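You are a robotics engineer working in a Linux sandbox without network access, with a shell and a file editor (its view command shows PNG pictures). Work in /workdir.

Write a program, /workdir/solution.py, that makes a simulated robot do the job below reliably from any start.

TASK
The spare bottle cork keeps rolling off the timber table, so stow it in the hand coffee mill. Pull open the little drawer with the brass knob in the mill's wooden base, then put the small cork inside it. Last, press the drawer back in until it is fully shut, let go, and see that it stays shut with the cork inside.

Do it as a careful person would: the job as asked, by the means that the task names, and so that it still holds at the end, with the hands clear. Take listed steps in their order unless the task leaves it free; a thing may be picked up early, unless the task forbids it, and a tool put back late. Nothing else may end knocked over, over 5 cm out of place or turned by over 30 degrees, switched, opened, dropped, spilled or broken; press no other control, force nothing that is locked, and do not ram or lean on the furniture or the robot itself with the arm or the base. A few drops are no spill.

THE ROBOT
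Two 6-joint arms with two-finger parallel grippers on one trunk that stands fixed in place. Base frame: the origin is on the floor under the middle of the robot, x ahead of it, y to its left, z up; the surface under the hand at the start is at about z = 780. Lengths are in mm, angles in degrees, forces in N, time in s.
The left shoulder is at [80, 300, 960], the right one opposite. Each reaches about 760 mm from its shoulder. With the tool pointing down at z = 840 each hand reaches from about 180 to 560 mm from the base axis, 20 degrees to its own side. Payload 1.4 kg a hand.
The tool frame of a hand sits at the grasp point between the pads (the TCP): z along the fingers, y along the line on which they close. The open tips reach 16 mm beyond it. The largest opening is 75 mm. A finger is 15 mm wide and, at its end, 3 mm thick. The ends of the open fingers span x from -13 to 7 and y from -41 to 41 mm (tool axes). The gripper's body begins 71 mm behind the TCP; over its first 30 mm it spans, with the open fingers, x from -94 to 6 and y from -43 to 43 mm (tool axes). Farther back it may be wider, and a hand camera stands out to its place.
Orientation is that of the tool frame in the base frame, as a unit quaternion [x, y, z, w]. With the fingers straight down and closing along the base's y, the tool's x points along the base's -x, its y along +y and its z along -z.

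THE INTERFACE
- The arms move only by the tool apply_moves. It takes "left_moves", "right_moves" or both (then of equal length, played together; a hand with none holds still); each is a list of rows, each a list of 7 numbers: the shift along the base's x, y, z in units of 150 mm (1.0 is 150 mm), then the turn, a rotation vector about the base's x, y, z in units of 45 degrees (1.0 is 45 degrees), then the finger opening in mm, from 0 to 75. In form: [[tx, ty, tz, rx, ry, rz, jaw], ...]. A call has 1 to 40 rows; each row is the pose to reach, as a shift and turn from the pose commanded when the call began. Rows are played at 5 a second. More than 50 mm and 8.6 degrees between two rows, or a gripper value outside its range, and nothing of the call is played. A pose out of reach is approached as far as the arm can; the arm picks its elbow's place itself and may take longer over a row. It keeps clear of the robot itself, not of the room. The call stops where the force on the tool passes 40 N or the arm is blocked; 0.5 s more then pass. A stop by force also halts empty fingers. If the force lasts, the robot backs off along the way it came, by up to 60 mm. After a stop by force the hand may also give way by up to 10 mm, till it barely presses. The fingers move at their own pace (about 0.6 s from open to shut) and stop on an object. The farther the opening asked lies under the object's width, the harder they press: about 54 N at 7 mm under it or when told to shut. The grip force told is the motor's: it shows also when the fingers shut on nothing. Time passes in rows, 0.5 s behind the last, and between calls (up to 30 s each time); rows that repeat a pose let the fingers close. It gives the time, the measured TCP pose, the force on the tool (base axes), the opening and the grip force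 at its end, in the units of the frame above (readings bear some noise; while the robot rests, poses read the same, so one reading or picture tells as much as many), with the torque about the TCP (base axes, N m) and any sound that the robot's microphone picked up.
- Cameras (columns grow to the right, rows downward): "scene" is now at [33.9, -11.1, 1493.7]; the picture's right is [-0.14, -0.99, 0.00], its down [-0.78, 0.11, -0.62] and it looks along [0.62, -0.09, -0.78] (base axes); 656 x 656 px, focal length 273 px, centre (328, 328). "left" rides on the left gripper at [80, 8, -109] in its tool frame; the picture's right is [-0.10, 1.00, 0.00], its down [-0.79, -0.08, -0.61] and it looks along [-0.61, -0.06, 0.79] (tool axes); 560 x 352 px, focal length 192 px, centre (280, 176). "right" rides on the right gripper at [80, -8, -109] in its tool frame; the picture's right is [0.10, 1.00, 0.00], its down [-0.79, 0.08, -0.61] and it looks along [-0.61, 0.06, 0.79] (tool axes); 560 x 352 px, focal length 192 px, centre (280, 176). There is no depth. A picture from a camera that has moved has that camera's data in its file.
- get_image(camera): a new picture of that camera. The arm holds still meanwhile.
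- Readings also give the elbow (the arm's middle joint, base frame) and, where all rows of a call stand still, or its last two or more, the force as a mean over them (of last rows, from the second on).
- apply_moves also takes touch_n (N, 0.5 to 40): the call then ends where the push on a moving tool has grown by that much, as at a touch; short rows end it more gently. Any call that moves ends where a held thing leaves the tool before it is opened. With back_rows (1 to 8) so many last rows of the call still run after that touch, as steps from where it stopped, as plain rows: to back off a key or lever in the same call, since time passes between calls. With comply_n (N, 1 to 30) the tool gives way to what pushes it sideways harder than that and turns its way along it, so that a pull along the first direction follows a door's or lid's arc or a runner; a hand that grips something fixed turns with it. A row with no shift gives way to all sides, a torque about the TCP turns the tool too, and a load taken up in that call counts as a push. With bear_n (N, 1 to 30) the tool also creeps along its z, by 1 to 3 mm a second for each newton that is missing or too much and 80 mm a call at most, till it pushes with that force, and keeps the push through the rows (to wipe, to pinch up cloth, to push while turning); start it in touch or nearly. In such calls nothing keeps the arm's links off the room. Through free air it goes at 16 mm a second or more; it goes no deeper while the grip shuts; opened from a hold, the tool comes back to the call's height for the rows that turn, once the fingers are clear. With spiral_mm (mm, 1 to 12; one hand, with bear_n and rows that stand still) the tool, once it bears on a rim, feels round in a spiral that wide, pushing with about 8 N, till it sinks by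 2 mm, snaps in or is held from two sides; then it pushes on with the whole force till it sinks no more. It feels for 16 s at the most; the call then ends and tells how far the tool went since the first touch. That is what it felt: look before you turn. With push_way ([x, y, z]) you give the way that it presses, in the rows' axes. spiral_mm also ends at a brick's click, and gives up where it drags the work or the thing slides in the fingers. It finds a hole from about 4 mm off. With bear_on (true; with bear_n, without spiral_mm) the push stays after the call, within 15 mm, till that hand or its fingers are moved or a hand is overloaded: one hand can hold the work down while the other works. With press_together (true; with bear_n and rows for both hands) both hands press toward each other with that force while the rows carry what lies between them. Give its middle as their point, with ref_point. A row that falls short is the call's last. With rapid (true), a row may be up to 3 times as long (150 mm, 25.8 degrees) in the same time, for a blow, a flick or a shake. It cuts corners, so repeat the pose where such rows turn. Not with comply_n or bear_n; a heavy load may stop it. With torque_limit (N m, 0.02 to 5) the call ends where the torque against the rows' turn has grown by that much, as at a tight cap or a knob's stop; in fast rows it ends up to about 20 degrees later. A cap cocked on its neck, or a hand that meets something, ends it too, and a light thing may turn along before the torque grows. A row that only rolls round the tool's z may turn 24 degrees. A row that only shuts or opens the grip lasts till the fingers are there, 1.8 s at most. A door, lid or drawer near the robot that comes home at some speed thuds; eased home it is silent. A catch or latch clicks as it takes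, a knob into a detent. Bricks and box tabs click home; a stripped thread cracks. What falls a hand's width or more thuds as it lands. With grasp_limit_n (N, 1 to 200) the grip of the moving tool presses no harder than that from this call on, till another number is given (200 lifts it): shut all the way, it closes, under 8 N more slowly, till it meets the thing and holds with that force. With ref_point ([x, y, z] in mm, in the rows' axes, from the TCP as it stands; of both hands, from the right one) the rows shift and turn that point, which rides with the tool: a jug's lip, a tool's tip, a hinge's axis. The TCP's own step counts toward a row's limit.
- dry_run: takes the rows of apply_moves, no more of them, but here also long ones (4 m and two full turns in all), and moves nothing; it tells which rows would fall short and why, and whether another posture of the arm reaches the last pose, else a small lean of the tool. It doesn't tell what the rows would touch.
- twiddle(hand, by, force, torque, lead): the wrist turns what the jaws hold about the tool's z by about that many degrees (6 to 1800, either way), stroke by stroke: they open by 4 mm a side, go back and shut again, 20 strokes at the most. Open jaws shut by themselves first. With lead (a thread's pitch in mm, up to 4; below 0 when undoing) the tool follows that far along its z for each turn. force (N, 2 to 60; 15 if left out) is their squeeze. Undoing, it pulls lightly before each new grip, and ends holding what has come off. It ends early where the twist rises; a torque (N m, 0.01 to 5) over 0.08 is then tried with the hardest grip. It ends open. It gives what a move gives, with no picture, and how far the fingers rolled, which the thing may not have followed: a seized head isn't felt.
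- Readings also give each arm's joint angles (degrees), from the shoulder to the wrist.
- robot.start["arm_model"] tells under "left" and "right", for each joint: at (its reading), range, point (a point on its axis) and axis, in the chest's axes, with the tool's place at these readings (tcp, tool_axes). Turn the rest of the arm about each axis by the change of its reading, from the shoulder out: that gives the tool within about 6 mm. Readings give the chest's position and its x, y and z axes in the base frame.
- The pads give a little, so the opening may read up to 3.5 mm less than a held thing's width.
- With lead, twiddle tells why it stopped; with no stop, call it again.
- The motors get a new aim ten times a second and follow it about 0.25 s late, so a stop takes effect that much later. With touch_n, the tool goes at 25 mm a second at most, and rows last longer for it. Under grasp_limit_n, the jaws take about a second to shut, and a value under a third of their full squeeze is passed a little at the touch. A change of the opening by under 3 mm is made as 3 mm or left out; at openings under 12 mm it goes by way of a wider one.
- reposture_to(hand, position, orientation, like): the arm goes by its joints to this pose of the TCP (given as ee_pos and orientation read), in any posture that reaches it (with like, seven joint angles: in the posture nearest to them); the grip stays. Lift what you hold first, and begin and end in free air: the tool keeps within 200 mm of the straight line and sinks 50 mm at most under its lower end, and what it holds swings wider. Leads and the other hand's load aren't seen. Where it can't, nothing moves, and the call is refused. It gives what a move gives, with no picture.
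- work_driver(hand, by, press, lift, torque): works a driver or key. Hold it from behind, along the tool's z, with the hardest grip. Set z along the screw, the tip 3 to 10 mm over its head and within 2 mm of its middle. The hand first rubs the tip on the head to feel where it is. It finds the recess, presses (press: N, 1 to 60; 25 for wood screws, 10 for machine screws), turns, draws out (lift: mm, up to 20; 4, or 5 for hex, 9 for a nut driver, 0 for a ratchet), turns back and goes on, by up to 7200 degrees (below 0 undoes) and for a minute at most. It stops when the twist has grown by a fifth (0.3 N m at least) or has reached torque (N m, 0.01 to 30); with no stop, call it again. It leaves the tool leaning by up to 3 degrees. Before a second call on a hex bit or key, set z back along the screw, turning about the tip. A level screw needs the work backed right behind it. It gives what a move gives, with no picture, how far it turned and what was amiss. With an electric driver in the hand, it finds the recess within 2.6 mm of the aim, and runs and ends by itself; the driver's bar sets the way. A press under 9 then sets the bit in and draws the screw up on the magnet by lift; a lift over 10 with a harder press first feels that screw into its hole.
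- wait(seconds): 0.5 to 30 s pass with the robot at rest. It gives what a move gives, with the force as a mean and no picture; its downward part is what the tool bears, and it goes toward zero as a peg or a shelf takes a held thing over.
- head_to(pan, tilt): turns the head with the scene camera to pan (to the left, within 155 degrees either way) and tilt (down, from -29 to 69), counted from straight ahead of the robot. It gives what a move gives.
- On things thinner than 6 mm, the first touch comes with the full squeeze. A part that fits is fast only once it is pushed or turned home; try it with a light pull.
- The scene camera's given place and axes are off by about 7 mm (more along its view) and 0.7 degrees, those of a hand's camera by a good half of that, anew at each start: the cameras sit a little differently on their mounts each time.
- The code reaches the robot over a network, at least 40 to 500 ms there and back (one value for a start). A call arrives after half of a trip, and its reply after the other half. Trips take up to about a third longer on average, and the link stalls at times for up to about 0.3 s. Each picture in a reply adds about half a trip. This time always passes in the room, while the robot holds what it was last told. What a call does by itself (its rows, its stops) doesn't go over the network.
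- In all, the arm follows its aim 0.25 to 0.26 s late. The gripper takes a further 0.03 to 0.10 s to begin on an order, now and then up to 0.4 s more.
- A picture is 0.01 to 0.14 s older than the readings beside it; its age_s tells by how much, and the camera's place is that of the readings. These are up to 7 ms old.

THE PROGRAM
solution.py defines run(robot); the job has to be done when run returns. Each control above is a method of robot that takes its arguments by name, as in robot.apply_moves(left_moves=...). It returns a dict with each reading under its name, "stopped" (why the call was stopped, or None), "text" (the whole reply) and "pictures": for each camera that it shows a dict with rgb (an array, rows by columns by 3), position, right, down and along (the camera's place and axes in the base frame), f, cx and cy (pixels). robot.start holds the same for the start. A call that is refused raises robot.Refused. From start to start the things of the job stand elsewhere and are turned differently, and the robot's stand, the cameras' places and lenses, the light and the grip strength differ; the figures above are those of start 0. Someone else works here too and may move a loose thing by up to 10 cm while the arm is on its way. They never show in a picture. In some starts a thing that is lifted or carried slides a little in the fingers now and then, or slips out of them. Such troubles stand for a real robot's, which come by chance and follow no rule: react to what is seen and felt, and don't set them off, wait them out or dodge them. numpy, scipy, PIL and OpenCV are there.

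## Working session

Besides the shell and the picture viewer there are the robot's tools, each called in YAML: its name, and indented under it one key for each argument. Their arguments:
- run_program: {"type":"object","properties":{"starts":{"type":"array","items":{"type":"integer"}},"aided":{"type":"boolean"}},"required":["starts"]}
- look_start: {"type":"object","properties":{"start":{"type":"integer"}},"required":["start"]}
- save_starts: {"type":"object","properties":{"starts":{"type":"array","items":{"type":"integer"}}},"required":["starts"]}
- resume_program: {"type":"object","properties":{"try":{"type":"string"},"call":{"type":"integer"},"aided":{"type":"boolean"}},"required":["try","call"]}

Start 0 reads:
time_s: 0.0
left_ee_pos: [397.4, 303.1, 884.4]
left_orientation: [0.0, 1.0, 0.003, 0.002]
left_wrist_force: [-0.2, -0.8, -0.1]
left_torque: [0.0, -0.03, 0.02]
left_finger_gap: 75.0
left_grip_force: 0.0
left_joint angles: [-0.3, 26.7, 0.0, 93.3, 59.8, 90.4, -0.3]
left_elbow: [199.1, 301.0, 1196.1]
right_ee_pos: [397.8, -303.2, 883.4]
right_orientation: [0.0, 1.0, -0.003, 0.002]
right_wrist_force: [-0.1, 1.2, -1.0]
right_torque: [0.0, 0.05, 0.0]
right_finger_gap: 75.0
right_grip_force: 0.1
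right_joint angles: [-0.3, 26.8, 0.0, 93.5, 59.5, 90.4, -0.3]
right_elbow: [198.8, -301.0, 1195.9]
chest position: [-0.2, 0.0, 960.0]
chest axes: [[1.0, 0.0, 0.0], [0.0, 1.0, 0.0], [0.0, 0.0, 1.0]]
head pan, tilt: [-7.9, 51.5]
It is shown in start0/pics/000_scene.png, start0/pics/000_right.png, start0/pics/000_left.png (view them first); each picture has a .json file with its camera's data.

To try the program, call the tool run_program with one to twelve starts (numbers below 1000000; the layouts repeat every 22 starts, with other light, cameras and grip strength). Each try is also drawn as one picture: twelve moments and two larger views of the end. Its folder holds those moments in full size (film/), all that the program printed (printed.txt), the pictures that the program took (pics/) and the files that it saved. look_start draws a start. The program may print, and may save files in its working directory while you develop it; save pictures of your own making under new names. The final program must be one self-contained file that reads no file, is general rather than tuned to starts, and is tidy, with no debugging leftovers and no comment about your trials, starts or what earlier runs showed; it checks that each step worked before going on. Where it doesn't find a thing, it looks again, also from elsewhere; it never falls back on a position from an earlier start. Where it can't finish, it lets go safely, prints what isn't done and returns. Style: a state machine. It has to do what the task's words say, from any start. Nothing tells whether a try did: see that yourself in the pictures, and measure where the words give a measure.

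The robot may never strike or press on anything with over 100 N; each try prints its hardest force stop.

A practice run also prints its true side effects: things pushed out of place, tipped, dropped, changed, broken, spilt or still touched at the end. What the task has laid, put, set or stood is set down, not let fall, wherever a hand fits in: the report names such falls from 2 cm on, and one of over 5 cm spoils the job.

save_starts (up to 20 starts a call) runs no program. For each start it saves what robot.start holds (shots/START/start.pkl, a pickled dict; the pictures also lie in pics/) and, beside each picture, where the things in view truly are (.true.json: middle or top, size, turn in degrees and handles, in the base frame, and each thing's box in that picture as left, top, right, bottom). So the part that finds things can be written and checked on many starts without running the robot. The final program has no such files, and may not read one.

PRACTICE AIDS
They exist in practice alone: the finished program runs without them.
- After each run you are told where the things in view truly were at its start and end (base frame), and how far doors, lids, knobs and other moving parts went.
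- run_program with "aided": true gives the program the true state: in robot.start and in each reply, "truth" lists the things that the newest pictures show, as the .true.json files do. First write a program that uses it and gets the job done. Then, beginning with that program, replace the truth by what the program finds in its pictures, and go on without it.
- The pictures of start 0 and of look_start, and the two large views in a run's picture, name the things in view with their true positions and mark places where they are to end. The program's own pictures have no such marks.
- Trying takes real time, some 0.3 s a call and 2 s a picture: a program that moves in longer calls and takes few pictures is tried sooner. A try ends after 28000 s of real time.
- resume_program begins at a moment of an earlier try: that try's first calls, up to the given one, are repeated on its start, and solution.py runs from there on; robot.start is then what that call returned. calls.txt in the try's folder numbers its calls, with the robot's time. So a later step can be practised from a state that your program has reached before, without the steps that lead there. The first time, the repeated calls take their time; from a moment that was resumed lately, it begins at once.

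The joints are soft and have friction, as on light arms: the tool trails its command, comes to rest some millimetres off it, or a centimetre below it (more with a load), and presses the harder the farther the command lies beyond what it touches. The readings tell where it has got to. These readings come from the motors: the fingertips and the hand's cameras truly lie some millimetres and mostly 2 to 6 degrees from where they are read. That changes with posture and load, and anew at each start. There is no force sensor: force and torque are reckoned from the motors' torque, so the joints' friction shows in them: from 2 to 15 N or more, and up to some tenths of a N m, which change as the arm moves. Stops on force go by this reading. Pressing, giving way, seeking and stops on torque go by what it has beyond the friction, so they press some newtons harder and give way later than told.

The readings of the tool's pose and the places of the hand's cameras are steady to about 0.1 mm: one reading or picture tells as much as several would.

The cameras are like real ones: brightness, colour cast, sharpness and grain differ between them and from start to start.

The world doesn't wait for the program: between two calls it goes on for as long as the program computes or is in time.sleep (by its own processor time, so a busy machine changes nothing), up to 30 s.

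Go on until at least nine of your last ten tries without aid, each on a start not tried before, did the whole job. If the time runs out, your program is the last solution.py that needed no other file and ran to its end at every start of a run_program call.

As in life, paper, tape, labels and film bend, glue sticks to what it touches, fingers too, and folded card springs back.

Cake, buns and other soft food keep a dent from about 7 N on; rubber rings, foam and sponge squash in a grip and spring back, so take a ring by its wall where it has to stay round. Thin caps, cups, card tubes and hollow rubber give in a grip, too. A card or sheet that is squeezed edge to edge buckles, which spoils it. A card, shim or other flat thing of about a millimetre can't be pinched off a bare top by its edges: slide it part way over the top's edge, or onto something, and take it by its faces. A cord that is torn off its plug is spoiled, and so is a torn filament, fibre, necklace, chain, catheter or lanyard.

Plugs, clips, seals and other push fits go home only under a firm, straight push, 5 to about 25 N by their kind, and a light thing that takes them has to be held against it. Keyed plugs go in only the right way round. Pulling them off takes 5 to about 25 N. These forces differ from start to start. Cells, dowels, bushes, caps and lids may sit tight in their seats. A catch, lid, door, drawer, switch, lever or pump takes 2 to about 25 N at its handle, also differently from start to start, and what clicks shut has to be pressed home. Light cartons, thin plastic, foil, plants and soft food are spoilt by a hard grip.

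```bash
cd /workdir && ls -laR . | head -50 && cat start0/pics/*.json; nproc; python3 -V
```

```text
.:
total 16
drwxr-xr-x  4 agent agent 4096 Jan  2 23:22 .
drwxr-xr-x 22 root  root  4096 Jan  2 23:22 ..
drwxr-xr-x  2 agent agent 4096 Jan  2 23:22 pics
drwxr-xr-x  3 agent agent 4096 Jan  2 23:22 start0

./pics:
total 8
drwxr-xr-x 2 agent agent 4096 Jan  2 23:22 .
drwxr-xr-x 4 agent agent 4096 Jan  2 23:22 ..

./start0:
total 12
drwxr-xr-x 3 agent agent 4096 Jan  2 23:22 .
drwxr-xr-x 4 agent agent 4096 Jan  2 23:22 ..
drwxr-xr-x 2 agent agent 4096 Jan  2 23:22 pics

./start0/pics:
total 1452
drwxr-xr-x 2 agent agent   4096 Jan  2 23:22 .
drwxr-xr-x 3 agent agent   4096 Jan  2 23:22 ..
-rw-r--r-- 1 agent agent    195 Jan  1  1970 000_left.json
-rw-r--r-- 1 agent agent 318329 Jan  1  1970 000_left.png
-rw-r--r-- 1 agent agent    193 Jan  1  1970 000_right.json
-rw-r--r-- 1 agent agent 310172 Jan  1  1970 000_right.png
-rw-r--r-- 1 agent agent    194 Jan  1  1970 000_scene.json
-rw-r--r-- 1 agent agent 832967 Jan  1  1970 000_scene.png
{"position": [317.4, 310.8, 993.5], "right": [0.0981, 0.9952, 0.0074], "down": [0.7855, -0.0821, 0.6134], "along": [0.611, -0.0543, -0.7898], "f": 192.3, "cx": 280.0, "cy": 176.0, "age_s": 0.041}{"position": [318.3, -310.0, 992.2], "right": [-0.097, 0.9952, -0.006], "down": [0.785, 0.0803, 0.6143], "along": [0.6119, 0.0549, -0.789], "f": 192.3, "cx": 280.0, "cy": 176.0, "age_s": 0.027}{"position": [33.9, -11.1, 1493.7], "right": [-0.137, -0.9906, 0.0], "down": [-0.7757, 0.1073, -0.6219], "along": [0.616, -0.0852, -0.7831], "f": 272.6, "cx": 328.0, "cy": 328.0, "age_s": 0.047}2
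Python 3.13.15
```

View /workdir/start0/pics/000_scene.png

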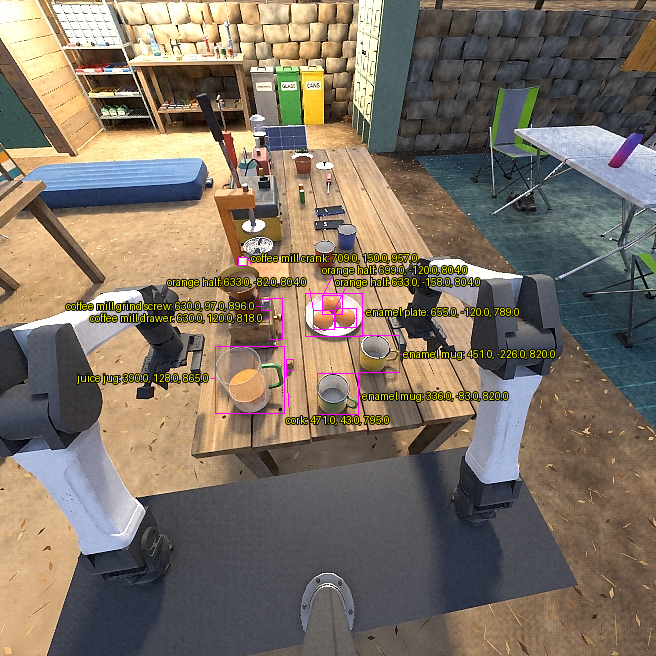

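View /workdir/start0/pics/000_right.png

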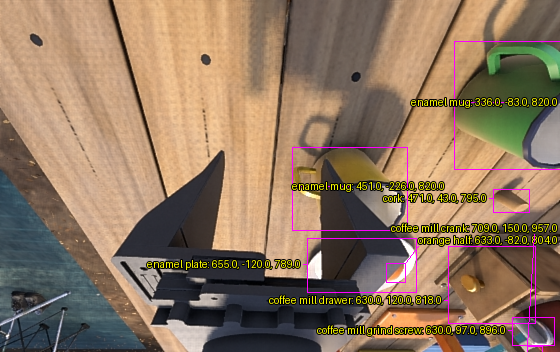

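View /workdir/start0/pics/000_left.png

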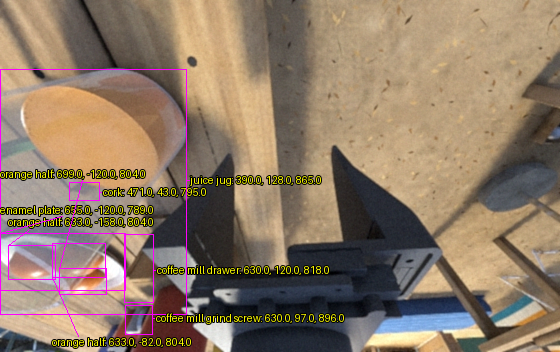

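save_starts:
  starts: [0,1,2,3,4,5,6,7,8,9,10,11,12,13,14,15,16,17,18,19]

```text
shots/0: start.pkl, pics/000_scene.true.json, pics/000_right.true.json, pics/000_left.true.json
start 1: the simulator could not run this start; take another
shots/2: start.pkl, pics/000_scene.true.json, pics/000_right.true.json, pics/000_left.true.json
shots/3: start.pkl, pics/000_scene.true.json, pics/000_right.true.json, pics/000_left.true.json
shots/4: start.pkl, pics/000_scene.true.json, pics/000_right.true.json, pics/000_left.true.json
shots/5: start.pkl, pics/000_scene.true.json, pics/000_right.true.json, pics/000_left.true.json
shots/6: start.pkl, pics/000_scene.true.json, pics/000_right.true.json, pics/000_left.true.json
shots/7: start.pkl, pics/000_scene.true.json, pics/000_right.true.json, pics/000_left.true.json
shots/8: start.pkl, pics/000_scene.true.json, pics/000_right.true.json, pics/000_left.true.json
shots/9: start.pkl, pics/000_scene.true.json, pics/000_right.true.json, pics/000_left.true.json
shots/10: start.pkl, pics/000_scene.true.json, pics/000_right.true.json, pics/000_left.true.json
shots/11: start.pkl, pics/000_scene.true.json, pics/000_right.true.json, pics/000_left.true.json
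shots/12: start.pkl, pics/000_scene.true.json, pics/000_right.true.json, pics/000_left.true.json
shots/13: start.pkl, pics/000_scene.true.json, pics/000_right.true.json, pics/000_left.true.json
shots/14: start.pkl, pics/000_scene.true.json, pics/000_right.true.json, pics/000_left.true.json
shots/15: start.pkl, pics/000_scene.true.json, pics/000_right.true.json, pics/000_left.true.json
shots/16: start.pkl, pics/000_scene.true.json, pics/000_right.true.json, pics/000_left.true.json
shots/17: start.pkl, pics/000_scene.true.json, pics/000_right.true.json, pics/000_left.true.json
shots/18: start.pkl, pics/000_scene.true.json, pics/000_right.true.json, pics/000_left.true.json
shots/19: start.pkl, pics/000_scene.true.json, pics/000_right.true.json, pics/000_left.true.json
```

save_starts:
  starts: [20,21,22,23,24,25,26,27,28,29,30,31,32,33,34,35,36,37,38,39]

```text
shots/20: start.pkl, pics/000_scene.true.json, pics/000_right.true.json, pics/000_left.true.json
shots/21: start.pkl, pics/000_scene.true.json, pics/000_right.true.json, pics/000_left.true.json
shots/22: start.pkl, pics/000_scene.true.json, pics/000_right.true.json, pics/000_left.true.json
start 23: the simulator could not run this start; take another
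start 24: the simulator could not run this start; take another
shots/25: start.pkl, pics/000_scene.true.json, pics/000_right.true.json, pics/000_left.true.json
shots/26: start.pkl, pics/000_scene.true.json, pics/000_right.true.json, pics/000_left.true.json
shots/27: start.pkl, pics/000_scene.true.json, pics/000_right.true.json, pics/000_left.true.json
shots/28: start.pkl, pics/000_scene.true.json, pics/000_right.true.json, pics/000_left.true.json
shots/29: start.pkl, pics/000_scene.true.json, pics/000_right.true.json, pics/000_left.true.json
shots/30: start.pkl, pics/000_scene.true.json, pics/000_right.true.json, pics/000_left.true.json
shots/31: start.pkl, pics/000_scene.true.json, pics/000_right.true.json, pics/000_left.true.json
shots/32: start.pkl, pics/000_scene.true.json, pics/000_right.true.json, pics/000_left.true.json
shots/33: start.pkl, pics/000_scene.true.json, pics/000_right.true.json, pics/000_left.true.json
shots/34: start.pkl, pics/000_scene.true.json, pics/000_right.true.json, pics/000_left.true.json
shots/35: start.pkl, pics/000_scene.true.json, pics/000_right.true.json, pics/000_left.true.json
shots/36: start.pkl, pics/000_scene.true.json, pics/000_right.true.json, pics/000_left.true.json
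shots/37: start.pkl, pics/000_scene.true.json, pics/000_right.true.json, pics/000_left.true.json
shots/38: start.pkl, pics/000_scene.true.json, pics/000_right.true.json, pics/000_left.true.json
shots/39: start.pkl, pics/000_scene.true.json, pics/000_right.true.json, pics/000_left.true.json
```

```bash
cd /workdir && ls shots/0 shots/0/pics && cat shots/0/pics/000_scene.true.json && python3 -c "
import pickle
s=pickle.load(open('shots/0/start.pkl','rb'))
for k,v in s.items():
    if k=='pictures':
        for c,p in v.items(): print(c,{a:(b if a!='rgb' else b.shape) for a,b in p.items()})
    else: print(k,repr(v))
"; pip list 2>/dev/null; free -g; which gcc g++ cc clang
```

```text
shots/0:
pics
start.pkl

shots/0/pics:
000_left.json
000_left.png
000_left.true.json
000_right.json
000_right.png
000_right.true.json
000_scene.json
000_scene.png
000_scene.true.json
{"time_s": 0.0, "things": [{"name": "coffee mill drawer", "centre": [630.0, 120.0, 818.0], "handles": [[630.0, 59.0, 828.0]], "moves": "slides", "axis": [0.0, -1.0, 0.0], "now": 0.0, "shut_open": [0.0, 85.0], "box": [269, 298, 282, 339]}, {"name": "cork", "centre": [471.0, 43.0, 795.0], "size": [22.0, 21.0, 30.0], "yaw": -64.0, "tilt": 0, "foot_top_z": [780.0, 810.0], "box": [286, 359, 293, 370]}, {"name": "enamel mug", "centre": [451.0, -226.0, 820.0], "size": [114.0, 78.0, 80.0], "yaw": -104.0, "tilt": 0, "foot_top_z": [780.0, 860.0], "box": [359, 335, 399, 372]}, {"name": "juice jug", "centre": [390.0, 128.0, 865.0], "size": [149.0, 99.0, 170.0], "yaw": 90.0, "tilt": 0, "foot_top_z": [780.0, 950.0], "box": [215, 346, 284, 413]}, {"name": "enamel mug", "centre": [336.0, -83.0, 820.0], "size": [114.0, 78.0, 80.0], "yaw": -126.0, "tilt": 0, "foot_top_z": [780.0, 860.0], "box": [317, 373, 358, 414]}, {"name": "orange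 half", "centre": [633.0, -158.0, 804.0], "size": [72.0, 72.0, 38.0], "yaw": 0.0, "tilt": 0, "foot_top_z": [785.0, 823.0], "box": [335, 308, 356, 327]}, {"name": "coffee mill grind screw", "centre": [630.0, 97.0, 896.0], "handles": [[630.0, 89.0, 896.0]], "moves": "turns", "axis": [0.0, 1.0, 0.0], "pivot": [630.0, 107.0, 896.0], "now": -0.0, "shut_open": [0.0, 120.0], "box": [261, 299, 271, 310]}, {"name": "enamel plate", "centre": [655.0, -120.0, 789.0], "size": [200.0, 200.0, 19.0], "yaw": 0.0, "tilt": 0, "foot_top_z": [780.0, 799.0], "box": [305, 293, 362, 336]}, {"name": "orange half", "centre": [633.0, -82.0, 804.0], "size": [72.0, 72.0, 38.0], "yaw": 0.0, "tilt": 0, "foot_top_z": [785.0, 823.0], "box": [313, 310, 334, 329]}, {"name": "coffee mill crank", "centre": [709.0, 150.0, 957.0], "handles": [[723.0, 150.0, 980.0]], "moves": "turns", "axis": [-1.0, 0.0, 0.0], "pivot": [673.0, 150.0, 910.0], "now": -0.0, "shut_open": [0.0, 360.0], "box": [238, 257, 247, 265]}, {"name": "orange half", "centre": [699.0, -120.0, 804.0], "size": [72.0, 72.0, 38.0], "yaw": 0.0, "tilt": 0, "foot_top_z": [785.0, 823.0], "box": [322, 295, 342, 314]}]}stopped None
text 'time_s: 0.0\nleft_ee_pos: [397.4, 303.1, 884.4]\nleft_orientation: [0.0, 1.0, 0.003, 0.002]\nleft_wrist_force: [-0.2, -0.8, -0.1]\nleft_torque: [0.0, -0.03, 0.02]\nleft_finger_gap: 75.0\nleft_grip_force: 0.0\nleft_joint angles: [-0.3, 26.7, 0.0, 93.3, 59.8, 90.4, -0.3]\nleft_elbow: [199.1, 301.0, 1196.1]\nright_ee_pos: [397.8, -303.2, 883.4]\nright_orientation: [0.0, 1.0, -0.003, 0.002]\nright_wrist_force: [-0.1, 1.2, -1.0]\nright_torque: [0.0, 0.05, 0.0]\nright_finger_gap: 75.0\nright_grip_force: 0.1\nright_joint angles: [-0.3, 26.8, 0.0, 93.5, 59.5, 90.4, -0.3]\nright_elbow: [198.8, -301.0, 1195.9]\nchest position: [-0.2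, 0.0, 960.0]\nchest axes: [[1.0, 0.0, 0.0], [0.0, 1.0, 0.0], [0.0, 0.0, 1.0]]\nhead pan, tilt: [-7.9, 51.5]'
time_s 0.0
left_ee_pos [397.4, 303.1, 884.4]
left_orientation [0.0, 1.0, 0.003, 0.002]
left_wrist_force [-0.2, -0.8, -0.1]
left_torque [0.0, -0.03, 0.02]
left_finger_gap 75.0
left_grip_force 0.0
left_joint angles [-0.3, 26.7, 0.0, 93.3, 59.8, 90.4, -0.3]
left_elbow [199.1, 301.0, 1196.1]
right_ee_pos [397.8, -303.2, 883.4]
right_orientation [0.0, 1.0, -0.003, 0.002]
right_wrist_force [-0.1, 1.2, -1.0]
right_torque [0.0, 0.05, 0.0]
right_finger_gap 75.0
right_grip_force 0.1
right_joint angles [-0.3, 26.8, 0.0, 93.5, 59.5, 90.4, -0.3]
right_elbow [198.8, -301.0, 1195.9]
chest position [-0.2, 0.0, 960.0]
chest axes [[1.0, 0.0, 0.0], [0.0, 1.0, 0.0], [0.0, 0.0, 1.0]]
head pan, tilt [-7.9, 51.5]
scene {'position': array([  33.9,  -11.1, 1493.7]), 'right': array([-0.137 , -0.9906,  0.    ]), 'down': array([-0.7757,  0.1073, -0.6219]), 'along': array([ 0.616 , -0.0852, -0.7831]), 'f': 272.6, 'cx': 328.0, 'cy': 328.0, 'age_s': 0.047, 'rgb': (656, 656, 3)}
right {'position': array([ 318.3, -310. ,  992.2]), 'right': array([-0.097 ,  0.9952, -0.006 ]), 'down': array([0.785 , 0.0803, 0.6143]), 'along': array([ 0.6119,  0.0549, -0.789 ]), 'f': 192.3, 'cx': 280.0, 'cy': 176.0, 'age_s': 0.027, 'rgb': (352, 560, 3)}
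left {'position': array([317.4, 310.8, 993.5]), 'right': array([0.0981, 0.9952, 0.0074]), 'down': array([ 0.7855, -0.0821,  0.6134]), 'along': array([ 0.611 , -0.0543, -0.7898]), 'f': 192.3, 'cx': 280.0, 'cy': 176.0, 'age_s': 0.041, 'rgb': (352, 560, 3)}
arm_model {'left': {'at': [-0.3, 26.74, 0.0, 93.33, 59.78, 90.38, -0.32], 'range': [[-148.0, 173.0], [-88.0, 118.0], [0.0, 0.0], [2.0, 175.0], [-88.0, 88.0], [2.0, 178.0], [-118.0, 118.0]], 'point': [[60.0, 300.0, -40.9], [80.0, 300.1, 0.0], [80.0, 300.1, 0.0], [198.8, 300.7, 235.8], [440.9, 301.9, 165.0], [480.6, 302.2, 91.1], [441.1, 302.2, 55.7]], 'axis': [[0.0, 0.0, -1.0], [-0.0052, 1.0, 0.0], [0.0, 0.0, 0.0], [-0.0052, 1.0, 0.0], [-0.0052, 1.0, 0.0], [1.0, 0.0052, 0.0027], [-0.0027, -0.0067, 1.0]], 'slides': [False, False, False, False, False, False, False], 'tcp': [397.5, 303.1, -75.5], 'tool_axes': [[-1.0, 0.0005, -0.0027], [0.0005, 1.0, 0.0067], [0.0027, 0.0067, -1.0]]}, 'right': {'at': [-0.31, 26.83, 0.0, 93.46, 59.48, 90.36, -0.31], 'range': [[-148.0, 173.0], [-88.0, 118.0], [0.0, 0.0], [2.0, 175.0], [-88.0, 88.0], [2.0, 178.0], [-118.0, 118.0]], 'point': [[60.0, -300.0, -40.9], [80.0, -300.1, 0.0], [80.0, -300.1, 0.0], [199.2, -300.7, 235.6], [441.0, -302.0, 163.8], [480.8, -302.3, 89.9], [441.4, -302.3, 54.5]], 'axis': [[0.0, 0.0, 1.0], [0.0054, 1.0, 0.0], [0.0, 0.0, 0.0], [0.0054, 1.0, 0.0], [0.0054, 1.0, 0.0], [-1.0, 0.0054, -0.0039], [0.0039, -0.0062, -1.0]], 'slides': [False, False, False, False, False, False, False], 'tcp': [397.9, -303.1, -76.7], 'tool_axes': [[-1.0, 0.0, -0.0039], [0.0001, 1.0, -0.0063], [0.0039, -0.0062, -1.0]]}}
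               total        used        free      shared  buff/cache   available
Mem:               3           0           3           0           0           3
Swap:              0           0           0which: no gcc in (/usr/local/sbin:/usr/local/bin:/usr/sbin:/usr/bin:/sbin:/bin)
which: no g++ in (/usr/local/sbin:/usr/local/bin:/usr/sbin:/usr/bin:/sbin:/bin)
which: no cc in (/usr/local/sbin:/usr/local/bin:/usr/sbin:/usr/bin:/sbin:/bin)
which: no clang in (/usr/local/sbin:/usr/local/bin:/usr/sbin:/usr/bin:/sbin:/bin)
```

```bash
cd /workdir && mkdir -p dev && cat > dev/lst.py <<'E'
import json,glob,os,pickle,numpy as np
for s in sorted(int(x) for x in os.listdir('shots')):
    T={}
    for c in ['scene','left','right']:
        for t in json.load(open(f'shots/{s}/pics/000_{c}.true.json'))['things']:
            T[(t['name'],tuple(t['centre']))]=t
    st=pickle.load(open(f'shots/{s}/start.pkl','rb'))
    print(s,st['head pan, tilt'],st['left_ee_pos'],st['right_ee_pos'],st['pictures']['scene']['position'],st['pictures']['scene']['f'],st['pictures']['left']['f'])
    for k,t in sorted(T.items()):
        if 'drawer' in k[0]: print('    ',k,t['handles'],t['axis'],t['shut_open'])
        elif 'cork' in k[0]: print('    ',k,t['size'],t['yaw'],t['tilt'])
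    print('      ',[(k[0][-8:],)+tuple(int(v) for v in k[1]) for k in sorted(T) if 'drawer' not in k[0] and 'cork' not in k[0] and 'orange' not in k[0]])
E
python3 dev/lst.py; python3 -c "
import cv2,scipy,numpy,PIL;print(cv2.__version__,scipy.__version__,numpy.__version__)"
```

```text
0 [-7.9, 51.5] [397.4, 303.1, 884.4] [397.8, -303.2, 883.4] [  33.9  -11.1 1493.7] 272.6 192.3
     ('coffee mill drawer', (630.0, 120.0, 818.0)) [[630.0, 59.0, 828.0]] [0.0, -1.0, 0.0] [0.0, 85.0]
     ('cork', (471.0, 43.0, 795.0)) [22.0, 21.0, 30.0] -64.0 0
       [('ll crank', 709, 150, 957), ('nd screw', 630, 97, 896), ('amel mug', 336, -83, 820), ('amel mug', 451, -226, 820), ('el plate', 655, -120, 789), ('uice jug', 390, 128, 865)]
2 [28.8, 60.3] [400.3, 298.8, 887.9] [398.2, -299.8, 885.9] [  15.7   33.8 1482.1] 335.6 192.3
     ('coffee mill drawer', (580.0, 220.0, 818.0)) [[580.0, 159.0, 828.0]] [0.0, -1.0, 0.0] [0.0, 85.0]
     ('cork', (439.0, 74.0, 795.0)) [22.0, 21.0, 30.0] -66.0 0
       [('ll crank', 659, 250, 957), ('nd screw', 580, 197, 896), ('amel mug', 361, -144, 820), ('amel mug', 476, -287, 820), ('el plate', 680, -181, 789), ('uice jug', 340, 228, 865)]
4.12.0 1.16.1 2.3.5Traceback (most recent call last):
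  File "/workdir/dev/lst.py", line 6, in <module>
    T[(t['name'],tuple(t['centre']))]=t
                       ~^^^^^^^^^^
KeyError: 'centre'
```

```bash
cd /workdir && sed -i "s/tuple(t\['centre'\])/tuple(t.get('centre') or t.get('top') or [0,0,0])/" dev/lst.py && python3 dev/lst.py; grep -o '{"name[^}]*}' shots/3/pics/000_scene.true.json | grep -v centre
```

```text
0 [-7.9, 51.5] [397.4, 303.1, 884.4] [397.8, -303.2, 883.4] [  33.9  -11.1 1493.7] 272.6 192.3
     ('coffee mill drawer', (630.0, 120.0, 818.0)) [[630.0, 59.0, 828.0]] [0.0, -1.0, 0.0] [0.0, 85.0]
     ('cork', (471.0, 43.0, 795.0)) [22.0, 21.0, 30.0] -64.0 0
       [('ll crank', 709, 150, 957), ('nd screw', 630, 97, 896), ('amel mug', 336, -83, 820), ('amel mug', 451, -226, 820), ('el plate', 655, -120, 789), ('uice jug', 390, 128, 865)]
2 [28.8, 60.3] [400.3, 298.8, 887.9] [398.2, -299.8, 885.9] [  15.7   33.8 1482.1] 335.6 192.3
     ('coffee mill drawer', (580.0, 220.0, 818.0)) [[580.0, 159.0, 828.0]] [0.0, -1.0, 0.0] [0.0, 85.0]
     ('cork', (439.0, 74.0, 795.0)) [22.0, 21.0, 30.0] -66.0 0
       [('ll crank', 659, 250, 957), ('nd screw', 580, 197, 896), ('amel mug', 361, -144, 820), ('amel mug', 476, -287, 820), ('el plate', 680, -181, 789), ('uice jug', 340, 228, 865)]
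3 [21.0, 41.3] [378.3, 406.8, 885.8] [397.8, -301.5, 884.3] [  38.2   32.4 1509. ] 276.1 192.3
     ('coffee mill drawer', (630.0, 220.0, 818.0)) [[630.0, 159.0, 828.0]] [0.0, -1.0, 0.0] [0.0, 85.0]
{"name": "coffee mill drawer", "top": [630.0, 242.0, 798.0], "size": [84.0, 90.0], "yaw": 0.0}Traceback (most recent call last):
  File "/workdir/dev/lst.py", line 10, in <module>
    if 'drawer' in k[0]: print('    ',k,t['handles'],t['axis'],t['shut_open'])
                                        ~^^^^^^^^^^^
KeyError: 'handles'
```

```bash
cd /workdir && sed -i "s/if 'drawer' in k\[0\]: print('    ',k,t\['handles'\],t\['axis'\],t\['shut_open'\])/if 'drawer' in k[0]: print('    ',k,t.get('handles'),t.get('axis'),t.get('shut_open'),t.get('size'))/" dev/lst.py && python3 dev/lst.py
```

```text
0 [-7.9, 51.5] [397.4, 303.1, 884.4] [397.8, -303.2, 883.4] [  33.9  -11.1 1493.7] 272.6 192.3
     ('coffee mill drawer', (630.0, 120.0, 818.0)) [[630.0, 59.0, 828.0]] [0.0, -1.0, 0.0] [0.0, 85.0] None
     ('cork', (471.0, 43.0, 795.0)) [22.0, 21.0, 30.0] -64.0 0
       [('ll crank', 709, 150, 957), ('nd screw', 630, 97, 896), ('amel mug', 336, -83, 820), ('amel mug', 451, -226, 820), ('el plate', 655, -120, 789), ('uice jug', 390, 128, 865)]
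2 [28.8, 60.3] [400.3, 298.8, 887.9] [398.2, -299.8, 885.9] [  15.7   33.8 1482.1] 335.6 192.3
     ('coffee mill drawer', (580.0, 220.0, 818.0)) [[580.0, 159.0, 828.0]] [0.0, -1.0, 0.0] [0.0, 85.0] None
     ('cork', (439.0, 74.0, 795.0)) [22.0, 21.0, 30.0] -66.0 0
       [('ll crank', 659, 250, 957), ('nd screw', 580, 197, 896), ('amel mug', 361, -144, 820), ('amel mug', 476, -287, 820), ('el plate', 680, -181, 789), ('uice jug', 340, 228, 865)]
3 [21.0, 41.3] [378.3, 406.8, 885.8] [397.8, -301.5, 884.3] [  38.2   32.4 1509. ] 276.1 192.3
     ('coffee mill drawer', (630.0, 220.0, 818.0)) [[630.0, 159.0, 828.0]] [0.0, -1.0, 0.0] [0.0, 85.0] None
     ('coffee mill drawer', (630.0, 242.0, 798.0)) None None None [84.0, 90.0]
     ('cork', (587.0, -15.0, 795.0)) [22.0, 21.0, 30.0] 154.0 0
       [('ll crank', 709, 250, 957), ('nd screw', 630, 197, 896), ('amel mug', 411, -18, 820), ('amel mug', 526, -161, 820), ('el plate', 730, -55, 789), ('uice jug', 390, 228, 865)]
4 [25.3, 52.4] [379.6, 406.8, 885.4] [398.9, -297.9, 884.3] [  26.1   34.  1492.4] 296.3 192.3
     ('coffee mill drawer', (630.0, 220.0, 818.0)) [[630.0, 159.0, 828.0]] [0.0, -1.0, 0.0] [0.0, 85.0] None
     ('coffee mill drawer', (630.0, 242.0, 798.0)) None None None [84.0, 90.0]
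     ('cork', (325.0, 114.0, 795.0)) [22.0, 21.0, 30.0] -75.0 0
       [('ll crank', 709, 250, 957), ('nd screw', 630, 197, 896), ('amel mug', 349, 17, 820), ('amel mug', 464, -126, 820), ('el plate', 668, -20, 789), ('uice jug', 390, 228, 865)]
5 [20.9, 51.2] [377.9, 409.4, 885.5] [396.3, -303.1, 884.4] [  29.7   28.9 1494.2] 332.5 192.3
     ('coffee mill drawer', (630.0, 220.0, 818.0)) [[630.0, 159.0, 828.0]] [0.0, -1.0, 0.0] [0.0, 85.0] None
     ('coffee mill drawer', (630.0, 242.0, 798.0)) None None None [84.0, 90.0]
     ('cork', (513.0, 111.0, 795.0)) [22.0, 21.0, 30.0] -95.0 0
       [('ll crank', 709, 250, 957), ('nd screw', 630, 197, 896), ('amel mug', 339, 17, 820), ('amel mug', 454, -126, 820), ('el plate', 658, -20, 789), ('uice jug', 390, 228, 865)]
6 [7.7, 56.8] [377.9, 408.9, 886.2] [397.4, -303.1, 884.4] [  28.    10.  1486.5] 322.2 192.3
     ('coffee mill drawer', (630.0, 220.0, 818.0)) [[630.0, 159.0, 828.0]] [0.0, -1.0, 0.0] [0.0, 85.0] None
     ('coffee mill drawer', (630.0, 242.0, 798.0)) None None None [84.0, 90.0]
     ('cork', (604.0, -144.0, 795.0)) [22.0, 21.0, 30.0] 22.0 0
       [('ll crank', 709, 250, 957), ('nd screw', 630, 197, 896), ('amel mug', 411, -153, 820), ('amel mug', 526, -296, 820), ('el plate', 730, -190, 789), ('uice jug', 390, 228, 865)]
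7 [9.7, 44.9] [379.0, 408.3, 886.2] [397.4, -302.4, 884.4] [  39.9   14.6 1503.4] 259.6 192.3
     ('coffee mill drawer', (630.0, 220.0, 818.0)) [[630.0, 159.0, 828.0]] [0.0, -1.0, 0.0] [0.0, 85.0] None
     ('cork', (516.0, 137.0, 795.0)) [22.0, 21.0, 30.0] 3.0 0
       [('ll crank', 709, 250, 957), ('nd screw', 630, 197, 896), ('amel mug', 411, -48, 820), ('amel mug', 526, -191, 820), ('el plate', 730, -85, 789), ('uice jug', 390, 228, 865)]
8 [19.1, 42.5] [375.6, 406.0, 891.1] [396.0, -302.3, 884.2] [  38.3   29.2 1507. ] 333.1 192.3
     ('coffee mill drawer', (630.0, 220.0, 818.0)) [[630.0, 159.0, 828.0]] [0.0, -1.0, 0.0] [0.0, 85.0] None
     ('coffee mill drawer', (630.0, 242.0, 798.0)) None None None [84.0, 90.0]
     ('cork', (587.0, -70.0, 795.0)) [22.0, 21.0, 30.0] -152.0 0
       [('ll crank', 709, 250, 957), ('nd screw', 630, 197, 896), ('amel mug', 411, -109, 820), ('amel mug', 526, -252, 820), ('el plate', 730, -146, 789), ('uice jug', 390, 228, 865)]
9 [-3.1, 57.9] [398.2, 302.2, 885.5] [397.6, -300.1, 885.2] [  27.2   -4.  1485.1] 288.5 192.3
     ('coffee mill drawer', (630.0, 120.0, 818.0)) [[630.0, 59.0, 828.0]] [0.0, -1.0, 0.0] [0.0, 85.0] None
     ('cork', (510.0, -73.0, 795.0)) [22.0, 21.0, 30.0] 131.0 0
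       [('ll crank', 709, 150, 957), ('nd screw', 630, 97, 896), ('amel mug', 411, -252, 820), ('amel mug', 526, -395, 820), ('el plate', 730, -289, 789), ('uice jug', 390, 128, 865)]
10 [-57.8, 45.4] [243.5, 312.0, 876.6] [242.9, -312.8, 875.1] [ 2.0000e-01 -7.3400e+01  1.5026e+03] 279.9 192.3
     ('coffee mill drawer', (270.0, -680.0, 818.0)) [[209.0, -680.0, 828.0]] [-1.0, 0.0, 0.0] [0.0, 85.0] None
     ('cork', (72.0, -578.0, 795.0)) [22.0, 21.0, 30.0] -125.0 0
       [('nd screw', 247, -680, 896), ('uice jug', 278, -440, 865)]
11 [11.1, 61.6] [379.8, 408.5, 885.0] [397.0, -299.5, 884.0] [  21.5   13.2 1480.6] 256.7 192.3
     ('coffee mill drawer', (630.0, 220.0, 818.0)) [[630.0, 159.0, 828.0]] [0.0, -1.0, 0.0] [0.0, 85.0] None
     ('cork', (515.0, -74.0, 795.0)) [22.0, 21.0, 30.0] 163.0 0
       [('ll crank', 709, 250, 957), ('nd screw', 630, 197, 896), ('amel mug', 411, -118, 820), ('amel mug', 526, -261, 820), ('el plate', 730, -155, 789), ('uice jug', 390, 228, 865)]
12 [2.0, 58.3] [394.7, 300.4, 889.1] [397.3, -300.6, 884.1] [  26.7    2.5 1484.6] 308.1 192.3
     ('coffee mill drawer', (580.0, 170.0, 818.0)) [[580.0, 109.0, 828.0]] [0.0, -1.0, 0.0] [0.0, 85.0] None
     ('coffee mill drawer', (580.0, 192.0, 798.0)) None None None [84.0, 90.0]
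     ('cork', (549.0, -57.0, 795.0)) [22.0, 21.0, 30.0] -56.0 0
       [('ll crank', 659, 200, 957), ('nd screw', 580, 147, 896), ('amel mug', 361, -100, 820), ('amel mug', 476, -243, 820), ('el plate', 680, -137, 789), ('uice jug', 340, 178, 865)]
13 [2.0, 55.7] [378.8, 409.4, 885.0] [393.4, -299.2, 884.4] [  29.9    2.6 1488. ] 244.9 192.3
     ('coffee mill drawer', (630.0, 220.0, 818.0)) [[630.0, 159.0, 828.0]] [0.0, -1.0, 0.0] [0.0, 85.0] None
     ('coffee mill drawer', (630.0, 242.0, 798.0)) None None None [84.0, 90.0]
     ('cork', (418.0, -53.0, 795.0)) [22.0, 21.0, 30.0] 108.0 0
       [('ll crank', 709, 250, 957), ('nd screw', 630, 197, 896), ('amel mug', 411, -152, 820), ('amel mug', 526, -295, 820), ('el plate', 730, -189, 789), ('uice jug', 390, 228, 865)]
14 [11.9, 42.1] [378.7, 409.3, 886.0] [397.8, -303.7, 884.1] [  41.7   18.4 1507.8] 275.6 192.3
     ('coffee mill drawer', (630.0, 220.0, 818.0)) [[630.0, 159.0, 828.0]] [0.0, -1.0, 0.0] [0.0, 85.0] None
     ('coffee mill drawer', (630.0, 242.0, 798.0)) None None None [84.0, 90.0]
     ('cork', (569.0, 127.0, 795.0)) [22.0, 21.0, 30.0] -50.0 0
       [('ll crank', 709, 250, 957), ('nd screw', 630, 197, 896), ('amel mug', 411, -26, 820), ('amel mug', 526, -169, 820), ('el plate', 730, -63, 789), ('uice jug', 390, 228, 865)]
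15 [15.9, 52.9] [377.9, 409.4, 885.1] [397.4, -300.5, 883.2] [  30.2   21.6 1491.7] 281.6 192.3
     ('coffee mill drawer', (630.0, 220.0, 818.0)) [[630.0, 159.0, 828.0]] [0.0, -1.0, 0.0] [0.0, 85.0] None
     ('cork', (588.0, -137.0, 795.0)) [22.0, 21.0, 30.0] 2.0 0
       [('ll crank', 709, 250, 957), ('nd screw', 630, 197, 896), ('amel mug', 411, -96, 820), ('amel mug', 526, -239, 820), ('el plate', 730, -133, 789), ('uice jug', 390, 228, 865)]
16 [6.0, 55.4] [398.3, 300.7, 887.1] [396.5, -297.1, 883.9] [  29.9    7.9 1488.3] 301.3 192.3
     ('coffee mill drawer', (580.0, 270.0, 818.0)) [[580.0, 209.0, 828.0]] [0.0, -1.0, 0.0] [0.0, 85.0] None
     ('cork', (587.0, 109.0, 795.0)) [22.0, 21.0, 30.0] -128.0 0
       [('ll crank', 659, 300, 957), ('nd screw', 580, 247, 896), ('amel mug', 361, -3, 820), ('amel mug', 476, -146, 820), ('el plate', 680, -40, 789), ('uice jug', 340, 278, 865)]
17 [18.7, 58.5] [377.4, 408.0, 885.4] [399.0, -300.1, 884.7] [  22.8   23.3 1484.4] 320.4 192.3
     ('coffee mill drawer', (630.0, 220.0, 818.0)) [[630.0, 159.0, 828.0]] [0.0, -1.0, 0.0] [0.0, 85.0] None
     ('coffee mill drawer', (630.0, 242.0, 798.0)) None None None [84.0, 90.0]
     ('cork', (531.0, 62.0, 795.0)) [22.0, 21.0, 30.0] -16.0 0
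       [('ll crank', 709, 250, 957), ('nd screw', 630, 197, 896), ('amel mug', 411, -154, 820), ('amel mug', 526, -297, 820), ('el plate', 730, -191, 789), ('uice jug', 390, 228, 865)]
18 [1.6, 54.2] [498.1, 302.9, 870.9] [398.5, -301.0, 883.9] [  31.6    2.1 1490. ] 286.3 192.3
     ('coffee mill drawer', (630.0, 170.0, 818.0)) [[630.0, 109.0, 828.0]] [0.0, -1.0, 0.0] [0.0, 85.0] None
     ('coffee mill drawer', (630.0, 192.0, 798.0)) None None None [84.0, 90.0]
     ('cork', (528.0, -20.0, 795.0)) [22.0, 21.0, 30.0] -83.0 0
       [('ll crank', 709, 200, 957), ('nd screw', 630, 147, 896), ('amel mug', 411, -122, 820), ('amel mug', 526, -265, 820), ('el plate', 730, -159, 789), ('uice jug', 390, 178, 865)]
19 [13.5, 54.2] [397.2, 300.9, 891.2] [396.0, -300.9, 884.0] [  29.5   18.2 1490. ] 327.5 192.3
     ('coffee mill drawer', (580.0, 270.0, 818.0)) [[580.0, 209.0, 828.0]] [0.0, -1.0, 0.0] [0.0, 85.0] None
     ('cork', (530.0, 97.0, 795.0)) [22.0, 21.0, 30.0] -77.0 0
       [('ll crank', 659, 300, 957), ('nd screw', 580, 247, 896), ('amel mug', 361, -92, 820), ('amel mug', 476, -235, 820), ('el plate', 680, -129, 789), ('uice jug', 340, 278, 865)]
20 [21.2, 39.7] [375.2, 405.5, 894.1] [396.1, -302.3, 884.0] [  39.4   33.1 1511.6] 304.3 192.3
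     ('coffee mill drawer', (630.0, 220.0, 818.0)) [[630.0, 159.0, 828.0]] [0.0, -1.0, 0.0] [0.0, 85.0] None
     ('coffee mill drawer', (630.0, 242.0, 798.0)) None None None [84.0, 90.0]
     ('cork', (553.0, 79.0, 795.0)) [22.0, 21.0, 30.0] 169.0 0
       [('ll crank', 709, 250, 957), ('nd screw', 630, 197, 896), ('amel mug', 411, -45, 820), ('amel mug', 526, -188, 820), ('el plate', 730, -82, 789), ('uice jug', 390, 228, 865)]
21 [29.2, 52.9] [256.4, 589.8, 882.1] [398.1, -299.7, 885.4] [  23.1   38.7 1491.8] 274.5 192.3
     ('coffee mill drawer', (630.0, 270.0, 818.0)) [[630.0, 209.0, 828.0]] [0.0, -1.0, 0.0] [0.0, 85.0] None
     ('cork', (469.0, 131.0, 795.0)) [22.0, 21.0, 30.0] -136.0 0
       [('amel mug', 411, -89, 820), ('amel mug', 526, -232, 820), ('el plate', 730, -126, 789), ('uice jug', 390, 278, 865)]
22 [7.7, 46.8] [397.8, 300.1, 885.0] [397.3, -299.1, 882.6] [  38.6   11.4 1500.5] 271.7 192.3
     ('coffee mill drawer', (630.0, 120.0, 818.0)) [[630.0, 59.0, 828.0]] [0.0, -1.0, 0.0] [0.0, 85.0] None
     ('coffee mill drawer', (630.0, 142.0, 798.0)) None None None [84.0, 90.0]
     ('cork', (471.0, 43.0, 795.0)) [22.0, 21.0, 30.0] -64.0 0
       [('ll crank', 709, 150, 957), ('nd screw', 630, 97, 896), ('amel mug', 336, -83, 820), ('amel mug', 451, -226, 820), ('el plate', 655, -120, 789), ('uice jug', 390, 128, 865)]
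25 [5.0, 46.7] [379.0, 405.6, 885.7] [398.0, -301.8, 884.3] [  39.2    7.5 1500.7] 311.5 192.3
     ('coffee mill drawer', (630.0, 220.0, 818.0)) [[630.0, 159.0, 828.0]] [0.0, -1.0, 0.0] [0.0, 85.0] None
     ('coffee mill drawer', (630.0, 242.0, 798.0)) None None None [84.0, 90.0]
     ('cork', (587.0, -15.0, 795.0)) [22.0, 21.0, 30.0] 154.0 0
       [('ll crank', 709, 250, 957), ('nd screw', 630, 197, 896), ('amel mug', 411, -18, 820), ('amel mug', 526, -161, 820), ('el plate', 730, -55, 789), ('uice jug', 390, 228, 865)]
26 [-0.1, 48.8] [379.6, 407.0, 886.0] [399.0, -302.6, 884.4] [ 3.7500e+01 -2.0000e-01  1.4976e+03] 254.7 192.3
     ('coffee mill drawer', (630.0, 220.0, 818.0)) [[630.0, 159.0, 828.0]] [0.0, -1.0, 0.0] [0.0, 85.0] None
     ('coffee mill drawer', (630.0, 242.0, 798.0)) None None None [84.0, 90.0]
     ('cork', (325.0, 114.0, 795.0)) [22.0, 21.0, 30.0] -75.0 0
       [('ll crank', 709, 250, 957), ('nd screw', 630, 197, 896), ('amel mug', 349, 17, 820), ('amel mug', 464, -126, 820), ('el plate', 668, -20, 789), ('uice jug', 390, 228, 865)]
27 [30.3, 61.8] [378.2, 408.0, 885.6] [396.5, -303.0, 884.3] [  13.    34.5 1480.3] 253.8 192.3
     ('coffee mill drawer', (630.0, 220.0, 818.0)) [[630.0, 159.0, 828.0]] [0.0, -1.0, 0.0] [0.0, 85.0] None
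     ('coffee mill drawer', (630.0, 242.0, 798.0)) None None None [84.0, 90.0]
     ('cork', (513.0, 111.0, 795.0)) [22.0, 21.0, 30.0] -95.0 0
       [('ll crank', 709, 250, 957), ('nd screw', 630, 197, 896), ('amel mug', 339, 17, 820), ('amel mug', 454, -126, 820), ('el plate', 658, -20, 789), ('uice jug', 390, 228, 865)]
28 [11.0, 53.5] [378.2, 409.2, 885.6] [397.6, -299.7, 884.3] [  31.    14.9 1491. ] 278.8 192.3
     ('coffee mill drawer', (630.0, 220.0, 818.0)) [[630.0, 159.0, 828.0]] [0.0, -1.0, 0.0] [0.0, 85.0] None
     ('coffee mill drawer', (630.0, 242.0, 798.0)) None None None [84.0, 90.0]
     ('cork', (604.0, -144.0, 795.0)) [22.0, 21.0, 30.0] 22.0 0
       [('ll crank', 709, 250, 957), ('nd screw', 630, 197, 896), ('amel mug', 411, -153, 820), ('amel mug', 526, -296, 820), ('el plate', 730, -190, 789), ('uice jug', 390, 228, 865)]
29 [13.6, 51.5] [379.0, 409.5, 885.9] [397.3, -300.4, 884.3] [  32.4   19.  1493.7] 279.6 192.3
     ('coffee mill drawer', (630.0, 220.0, 818.0)) [[630.0, 159.0, 828.0]] [0.0, -1.0, 0.0] [0.0, 85.0] None
     ('coffee mill drawer', (630.0, 242.0, 798.0)) None None None [84.0, 90.0]
     ('cork', (516.0, 137.0, 795.0)) [22.0, 21.0, 30.0] 3.0 0
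       [('ll crank', 709, 250, 957), ('nd screw', 630, 197, 896), ('amel mug', 411, -48, 820), ('amel mug', 526, -191, 820), ('el plate', 730, -85, 789), ('uice jug', 390, 228, 865)]
30 [-3.2, 37.5] [375.0, 405.4, 889.9] [396.0, -302.0, 884.2] [  46.9   -5.3 1515.1] 273.1 192.3
     ('coffee mill drawer', (630.0, 220.0, 818.0)) [[630.0, 159.0, 828.0]] [0.0, -1.0, 0.0] [0.0, 85.0] None
     ('coffee mill drawer', (630.0, 242.0, 798.0)) None None None [84.0, 90.0]
     ('cork', (587.0, -70.0, 795.0)) [22.0, 21.0, 30.0] -152.0 0
       [('ll crank', 709, 250, 957), ('nd screw', 630, 197, 896), ('amel mug', 411, -109, 820), ('amel mug', 526, -252, 820), ('el plate', 730, -146, 789), ('uice jug', 390, 228, 865)]
31 [-0.4, 44.6] [397.8, 296.9, 886.4] [397.3, -301.0, 885.3] [ 4.1500e+01 -7.0000e-01  1.5039e+03] 257.1 192.3
     ('coffee mill drawer', (630.0, 120.0, 818.0)) [[630.0, 59.0, 828.0]] [0.0, -1.0, 0.0] [0.0, 85.0] None
     ('coffee mill drawer', (630.0, 142.0, 798.0)) None None None [84.0, 90.0]
     ('cork', (510.0, -73.0, 795.0)) [22.0, 21.0, 30.0] 131.0 0
       [('ll crank', 709, 150, 957), ('nd screw', 630, 97, 896), ('amel mug', 411, -252, 820), ('amel mug', 526, -395, 820), ('el plate', 730, -289, 789), ('uice jug', 390, 128, 865)]
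32 [-81.3, 56.9] [243.3, 312.0, 876.5] [242.9, -312.8, 875.1] [ -34.7  -73.7 1486.4] 331.0 192.3
     ('coffee mill drawer', (270.0, -680.0, 818.0)) [[209.0, -680.0, 828.0]] [-1.0, 0.0, 0.0] [0.0, 85.0] None
       [('nd screw', 247, -680, 896), ('uice jug', 278, -440, 865)]
33 [12.0, 53.5] [379.8, 408.3, 885.0] [397.2, -299.5, 883.9] [  30.7   16.3 1490.9] 284.6 192.3
     ('coffee mill drawer', (630.0, 220.0, 818.0)) [[630.0, 159.0, 828.0]] [0.0, -1.0, 0.0] [0.0, 85.0] None
     ('cork', (515.0, -74.0, 795.0)) [22.0, 21.0, 30.0] 163.0 0
       [('ll crank', 709, 250, 957), ('nd screw', 630, 197, 896), ('amel mug', 411, -118, 820), ('amel mug', 526, -261, 820), ('el plate', 730, -155, 789), ('uice jug', 390, 228, 865)]
34 [19.8, 49.5] [393.9, 300.8, 888.1] [397.1, -299.9, 884.0] [  31.9   27.9 1496.6] 286.7 192.3
     ('coffee mill drawer', (580.0, 170.0, 818.0)) [[580.0, 109.0, 828.0]] [0.0, -1.0, 0.0] [0.0, 85.0] None
     ('coffee mill drawer', (580.0, 192.0, 798.0)) None None None [84.0, 90.0]
     ('cork', (549.0, -57.0, 795.0)) [22.0, 21.0, 30.0] -56.0 0
       [('ll crank', 659, 200, 957), ('nd screw', 580, 147, 896), ('amel mug', 361, -100, 820), ('amel mug', 476, -243, 820), ('el plate', 680, -137, 789), ('uice jug', 339, 176, 865)]
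35 [-3.5, 51.0] [378.5, 409.7, 885.8] [394.6, -302.9, 884.1] [  37.4   -5.1 1491.4] 273.1 192.3
     ('coffee mill drawer', (630.0, 220.0, 818.0)) [[630.0, 159.0, 828.0]] [0.0, -1.0, 0.0] [0.0, 85.0] None
     ('coffee mill drawer', (630.0, 242.0, 798.0)) None None None [84.0, 90.0]
     ('cork', (418.0, -53.0, 795.0)) [22.0, 21.0, 30.0] 108.0 0
       [('ll crank', 709, 250, 957), ('nd screw', 630, 197, 896), ('amel mug', 411, -152, 820), ('amel mug', 526, -295, 820), ('el plate', 730, -189, 789), ('uice jug', 390, 228, 865)]
36 [19.3, 55.4] [378.6, 409.2, 885.5] [398.0, -297.5, 884.2] [  26.    25.3 1488.3] 306.1 192.3
     ('coffee mill drawer', (630.0, 220.0, 818.0)) [[630.0, 159.0, 828.0]] [0.0, -1.0, 0.0] [0.0, 85.0] None
     ('coffee mill drawer', (630.0, 242.0, 798.0)) None None None [84.0, 90.0]
     ('cork', (569.0, 127.0, 795.0)) [22.0, 21.0, 30.0] -50.0 0
       [('ll crank', 709, 250, 957), ('nd screw', 630, 197, 896), ('amel mug', 411, -26, 820), ('amel mug', 526, -169, 820), ('el plate', 730, -63, 789), ('uice jug', 390, 228, 865)]
37 [5.9, 48.1] [378.2, 409.4, 885.1] [397.4, -300.6, 883.4] [  37.7    8.7 1498.6] 273.1 192.3
     ('coffee mill drawer', (630.0, 220.0, 818.0)) [[630.0, 159.0, 828.0]] [0.0, -1.0, 0.0] [0.0, 85.0] None
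     ('cork', (588.0, -137.0, 795.0)) [22.0, 21.0, 30.0] 2.0 0
       [('ll crank', 709, 250, 957), ('nd screw', 630, 197, 896), ('amel mug', 411, -96, 820), ('amel mug', 526, -239, 820), ('el plate', 730, -133, 789), ('uice jug', 390, 228, 865)]
38 [31.0, 51.9] [400.4, 300.8, 890.2] [396.9, -299.9, 885.4] [  22.8   41.4 1493.2] 325.8 192.3
     ('coffee mill drawer', (580.0, 270.0, 818.0)) [[580.0, 209.0, 828.0]] [0.0, -1.0, 0.0] [0.0, 85.0] None
     ('cork', (587.0, 109.0, 795.0)) [22.0, 21.0, 30.0] -128.0 0
       [('ll crank', 659, 300, 957), ('nd screw', 580, 247, 896), ('amel mug', 361, -3, 820), ('amel mug', 476, -146, 820), ('el plate', 680, -40, 789), ('uice jug', 340, 278, 865)]
39 [30.5, 42.3] [377.7, 408.5, 886.1] [399.0, -299.6, 884.5] [  31.    45.5 1507.5] 302.8 192.3
     ('coffee mill drawer', (630.0, 220.0, 818.0)) [[630.0, 159.0, 828.0]] [0.0, -1.0, 0.0] [0.0, 85.0] None
     ('coffee mill drawer', (630.0, 242.0, 798.0)) None None None [84.0, 90.0]
     ('cork', (531.0, 62.0, 795.0)) [22.0, 21.0, 30.0] -16.0 0
       [('ll crank', 709, 250, 957), ('nd screw', 630, 197, 896), ('amel mug', 411, -154, 820), ('amel mug', 526, -297, 820), ('el plate', 730, -191, 789), ('uice jug', 390, 228, 865)]
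```

```bash
cd /workdir && cat > dev/mont.py <<'E'
import json,sys,numpy as np,cv2,pickle
def proj(c,P):
    d=np.asarray(P,float)-c['position']; z=d@c['along']
    return np.array([c['cx']+c['f']*(d@c['right'])/z, c['cy']+c['f']*(d@c['down'])/z])
def crop(s):
    st=pickle.load(open(f'shots/{s}/start.pkl','rb'))
    c=st['pictures']['scene']
    T=json.load(open(f'shots/{s}/pics/000_scene.true.json'))['things']
    h=[t for t in T if 'drawer' in t['name'] and 'handles' in t][0]['handles'][0]
    u,v=proj(c,h)
    k=500/200*(280/c['f'])
    M=np.array([[k,0,250-k*(u+20)],[0,k,250-k*(v+10)]])
    im=cv2.warpAffine(c['rgb'][...,::-1].copy(),M,(500,500),flags=cv2.INTER_CUBIC)
    cv2.putText(im,str(s),(5,25),0,0.8,(0,255,255),2)
    return im
ss=[int(a) for a in sys.argv[2:]]
ims=[crop(s) for s in ss]
while len(ims)%3: ims.append(ims[0]*0)
cv2.imwrite(sys.argv[1],np.vstack([np.hstack(ims[i:i+3]) for i in range(0,len(ims),3)]))
E
python3 dev/mont.py dev/m1.png 0 2 3 4 5 6 7 8 9; python3 dev/mont.py dev/m2.png 10 11 12 13 14 15 16 17 18 19 20 21
```

```text
(no output)
```

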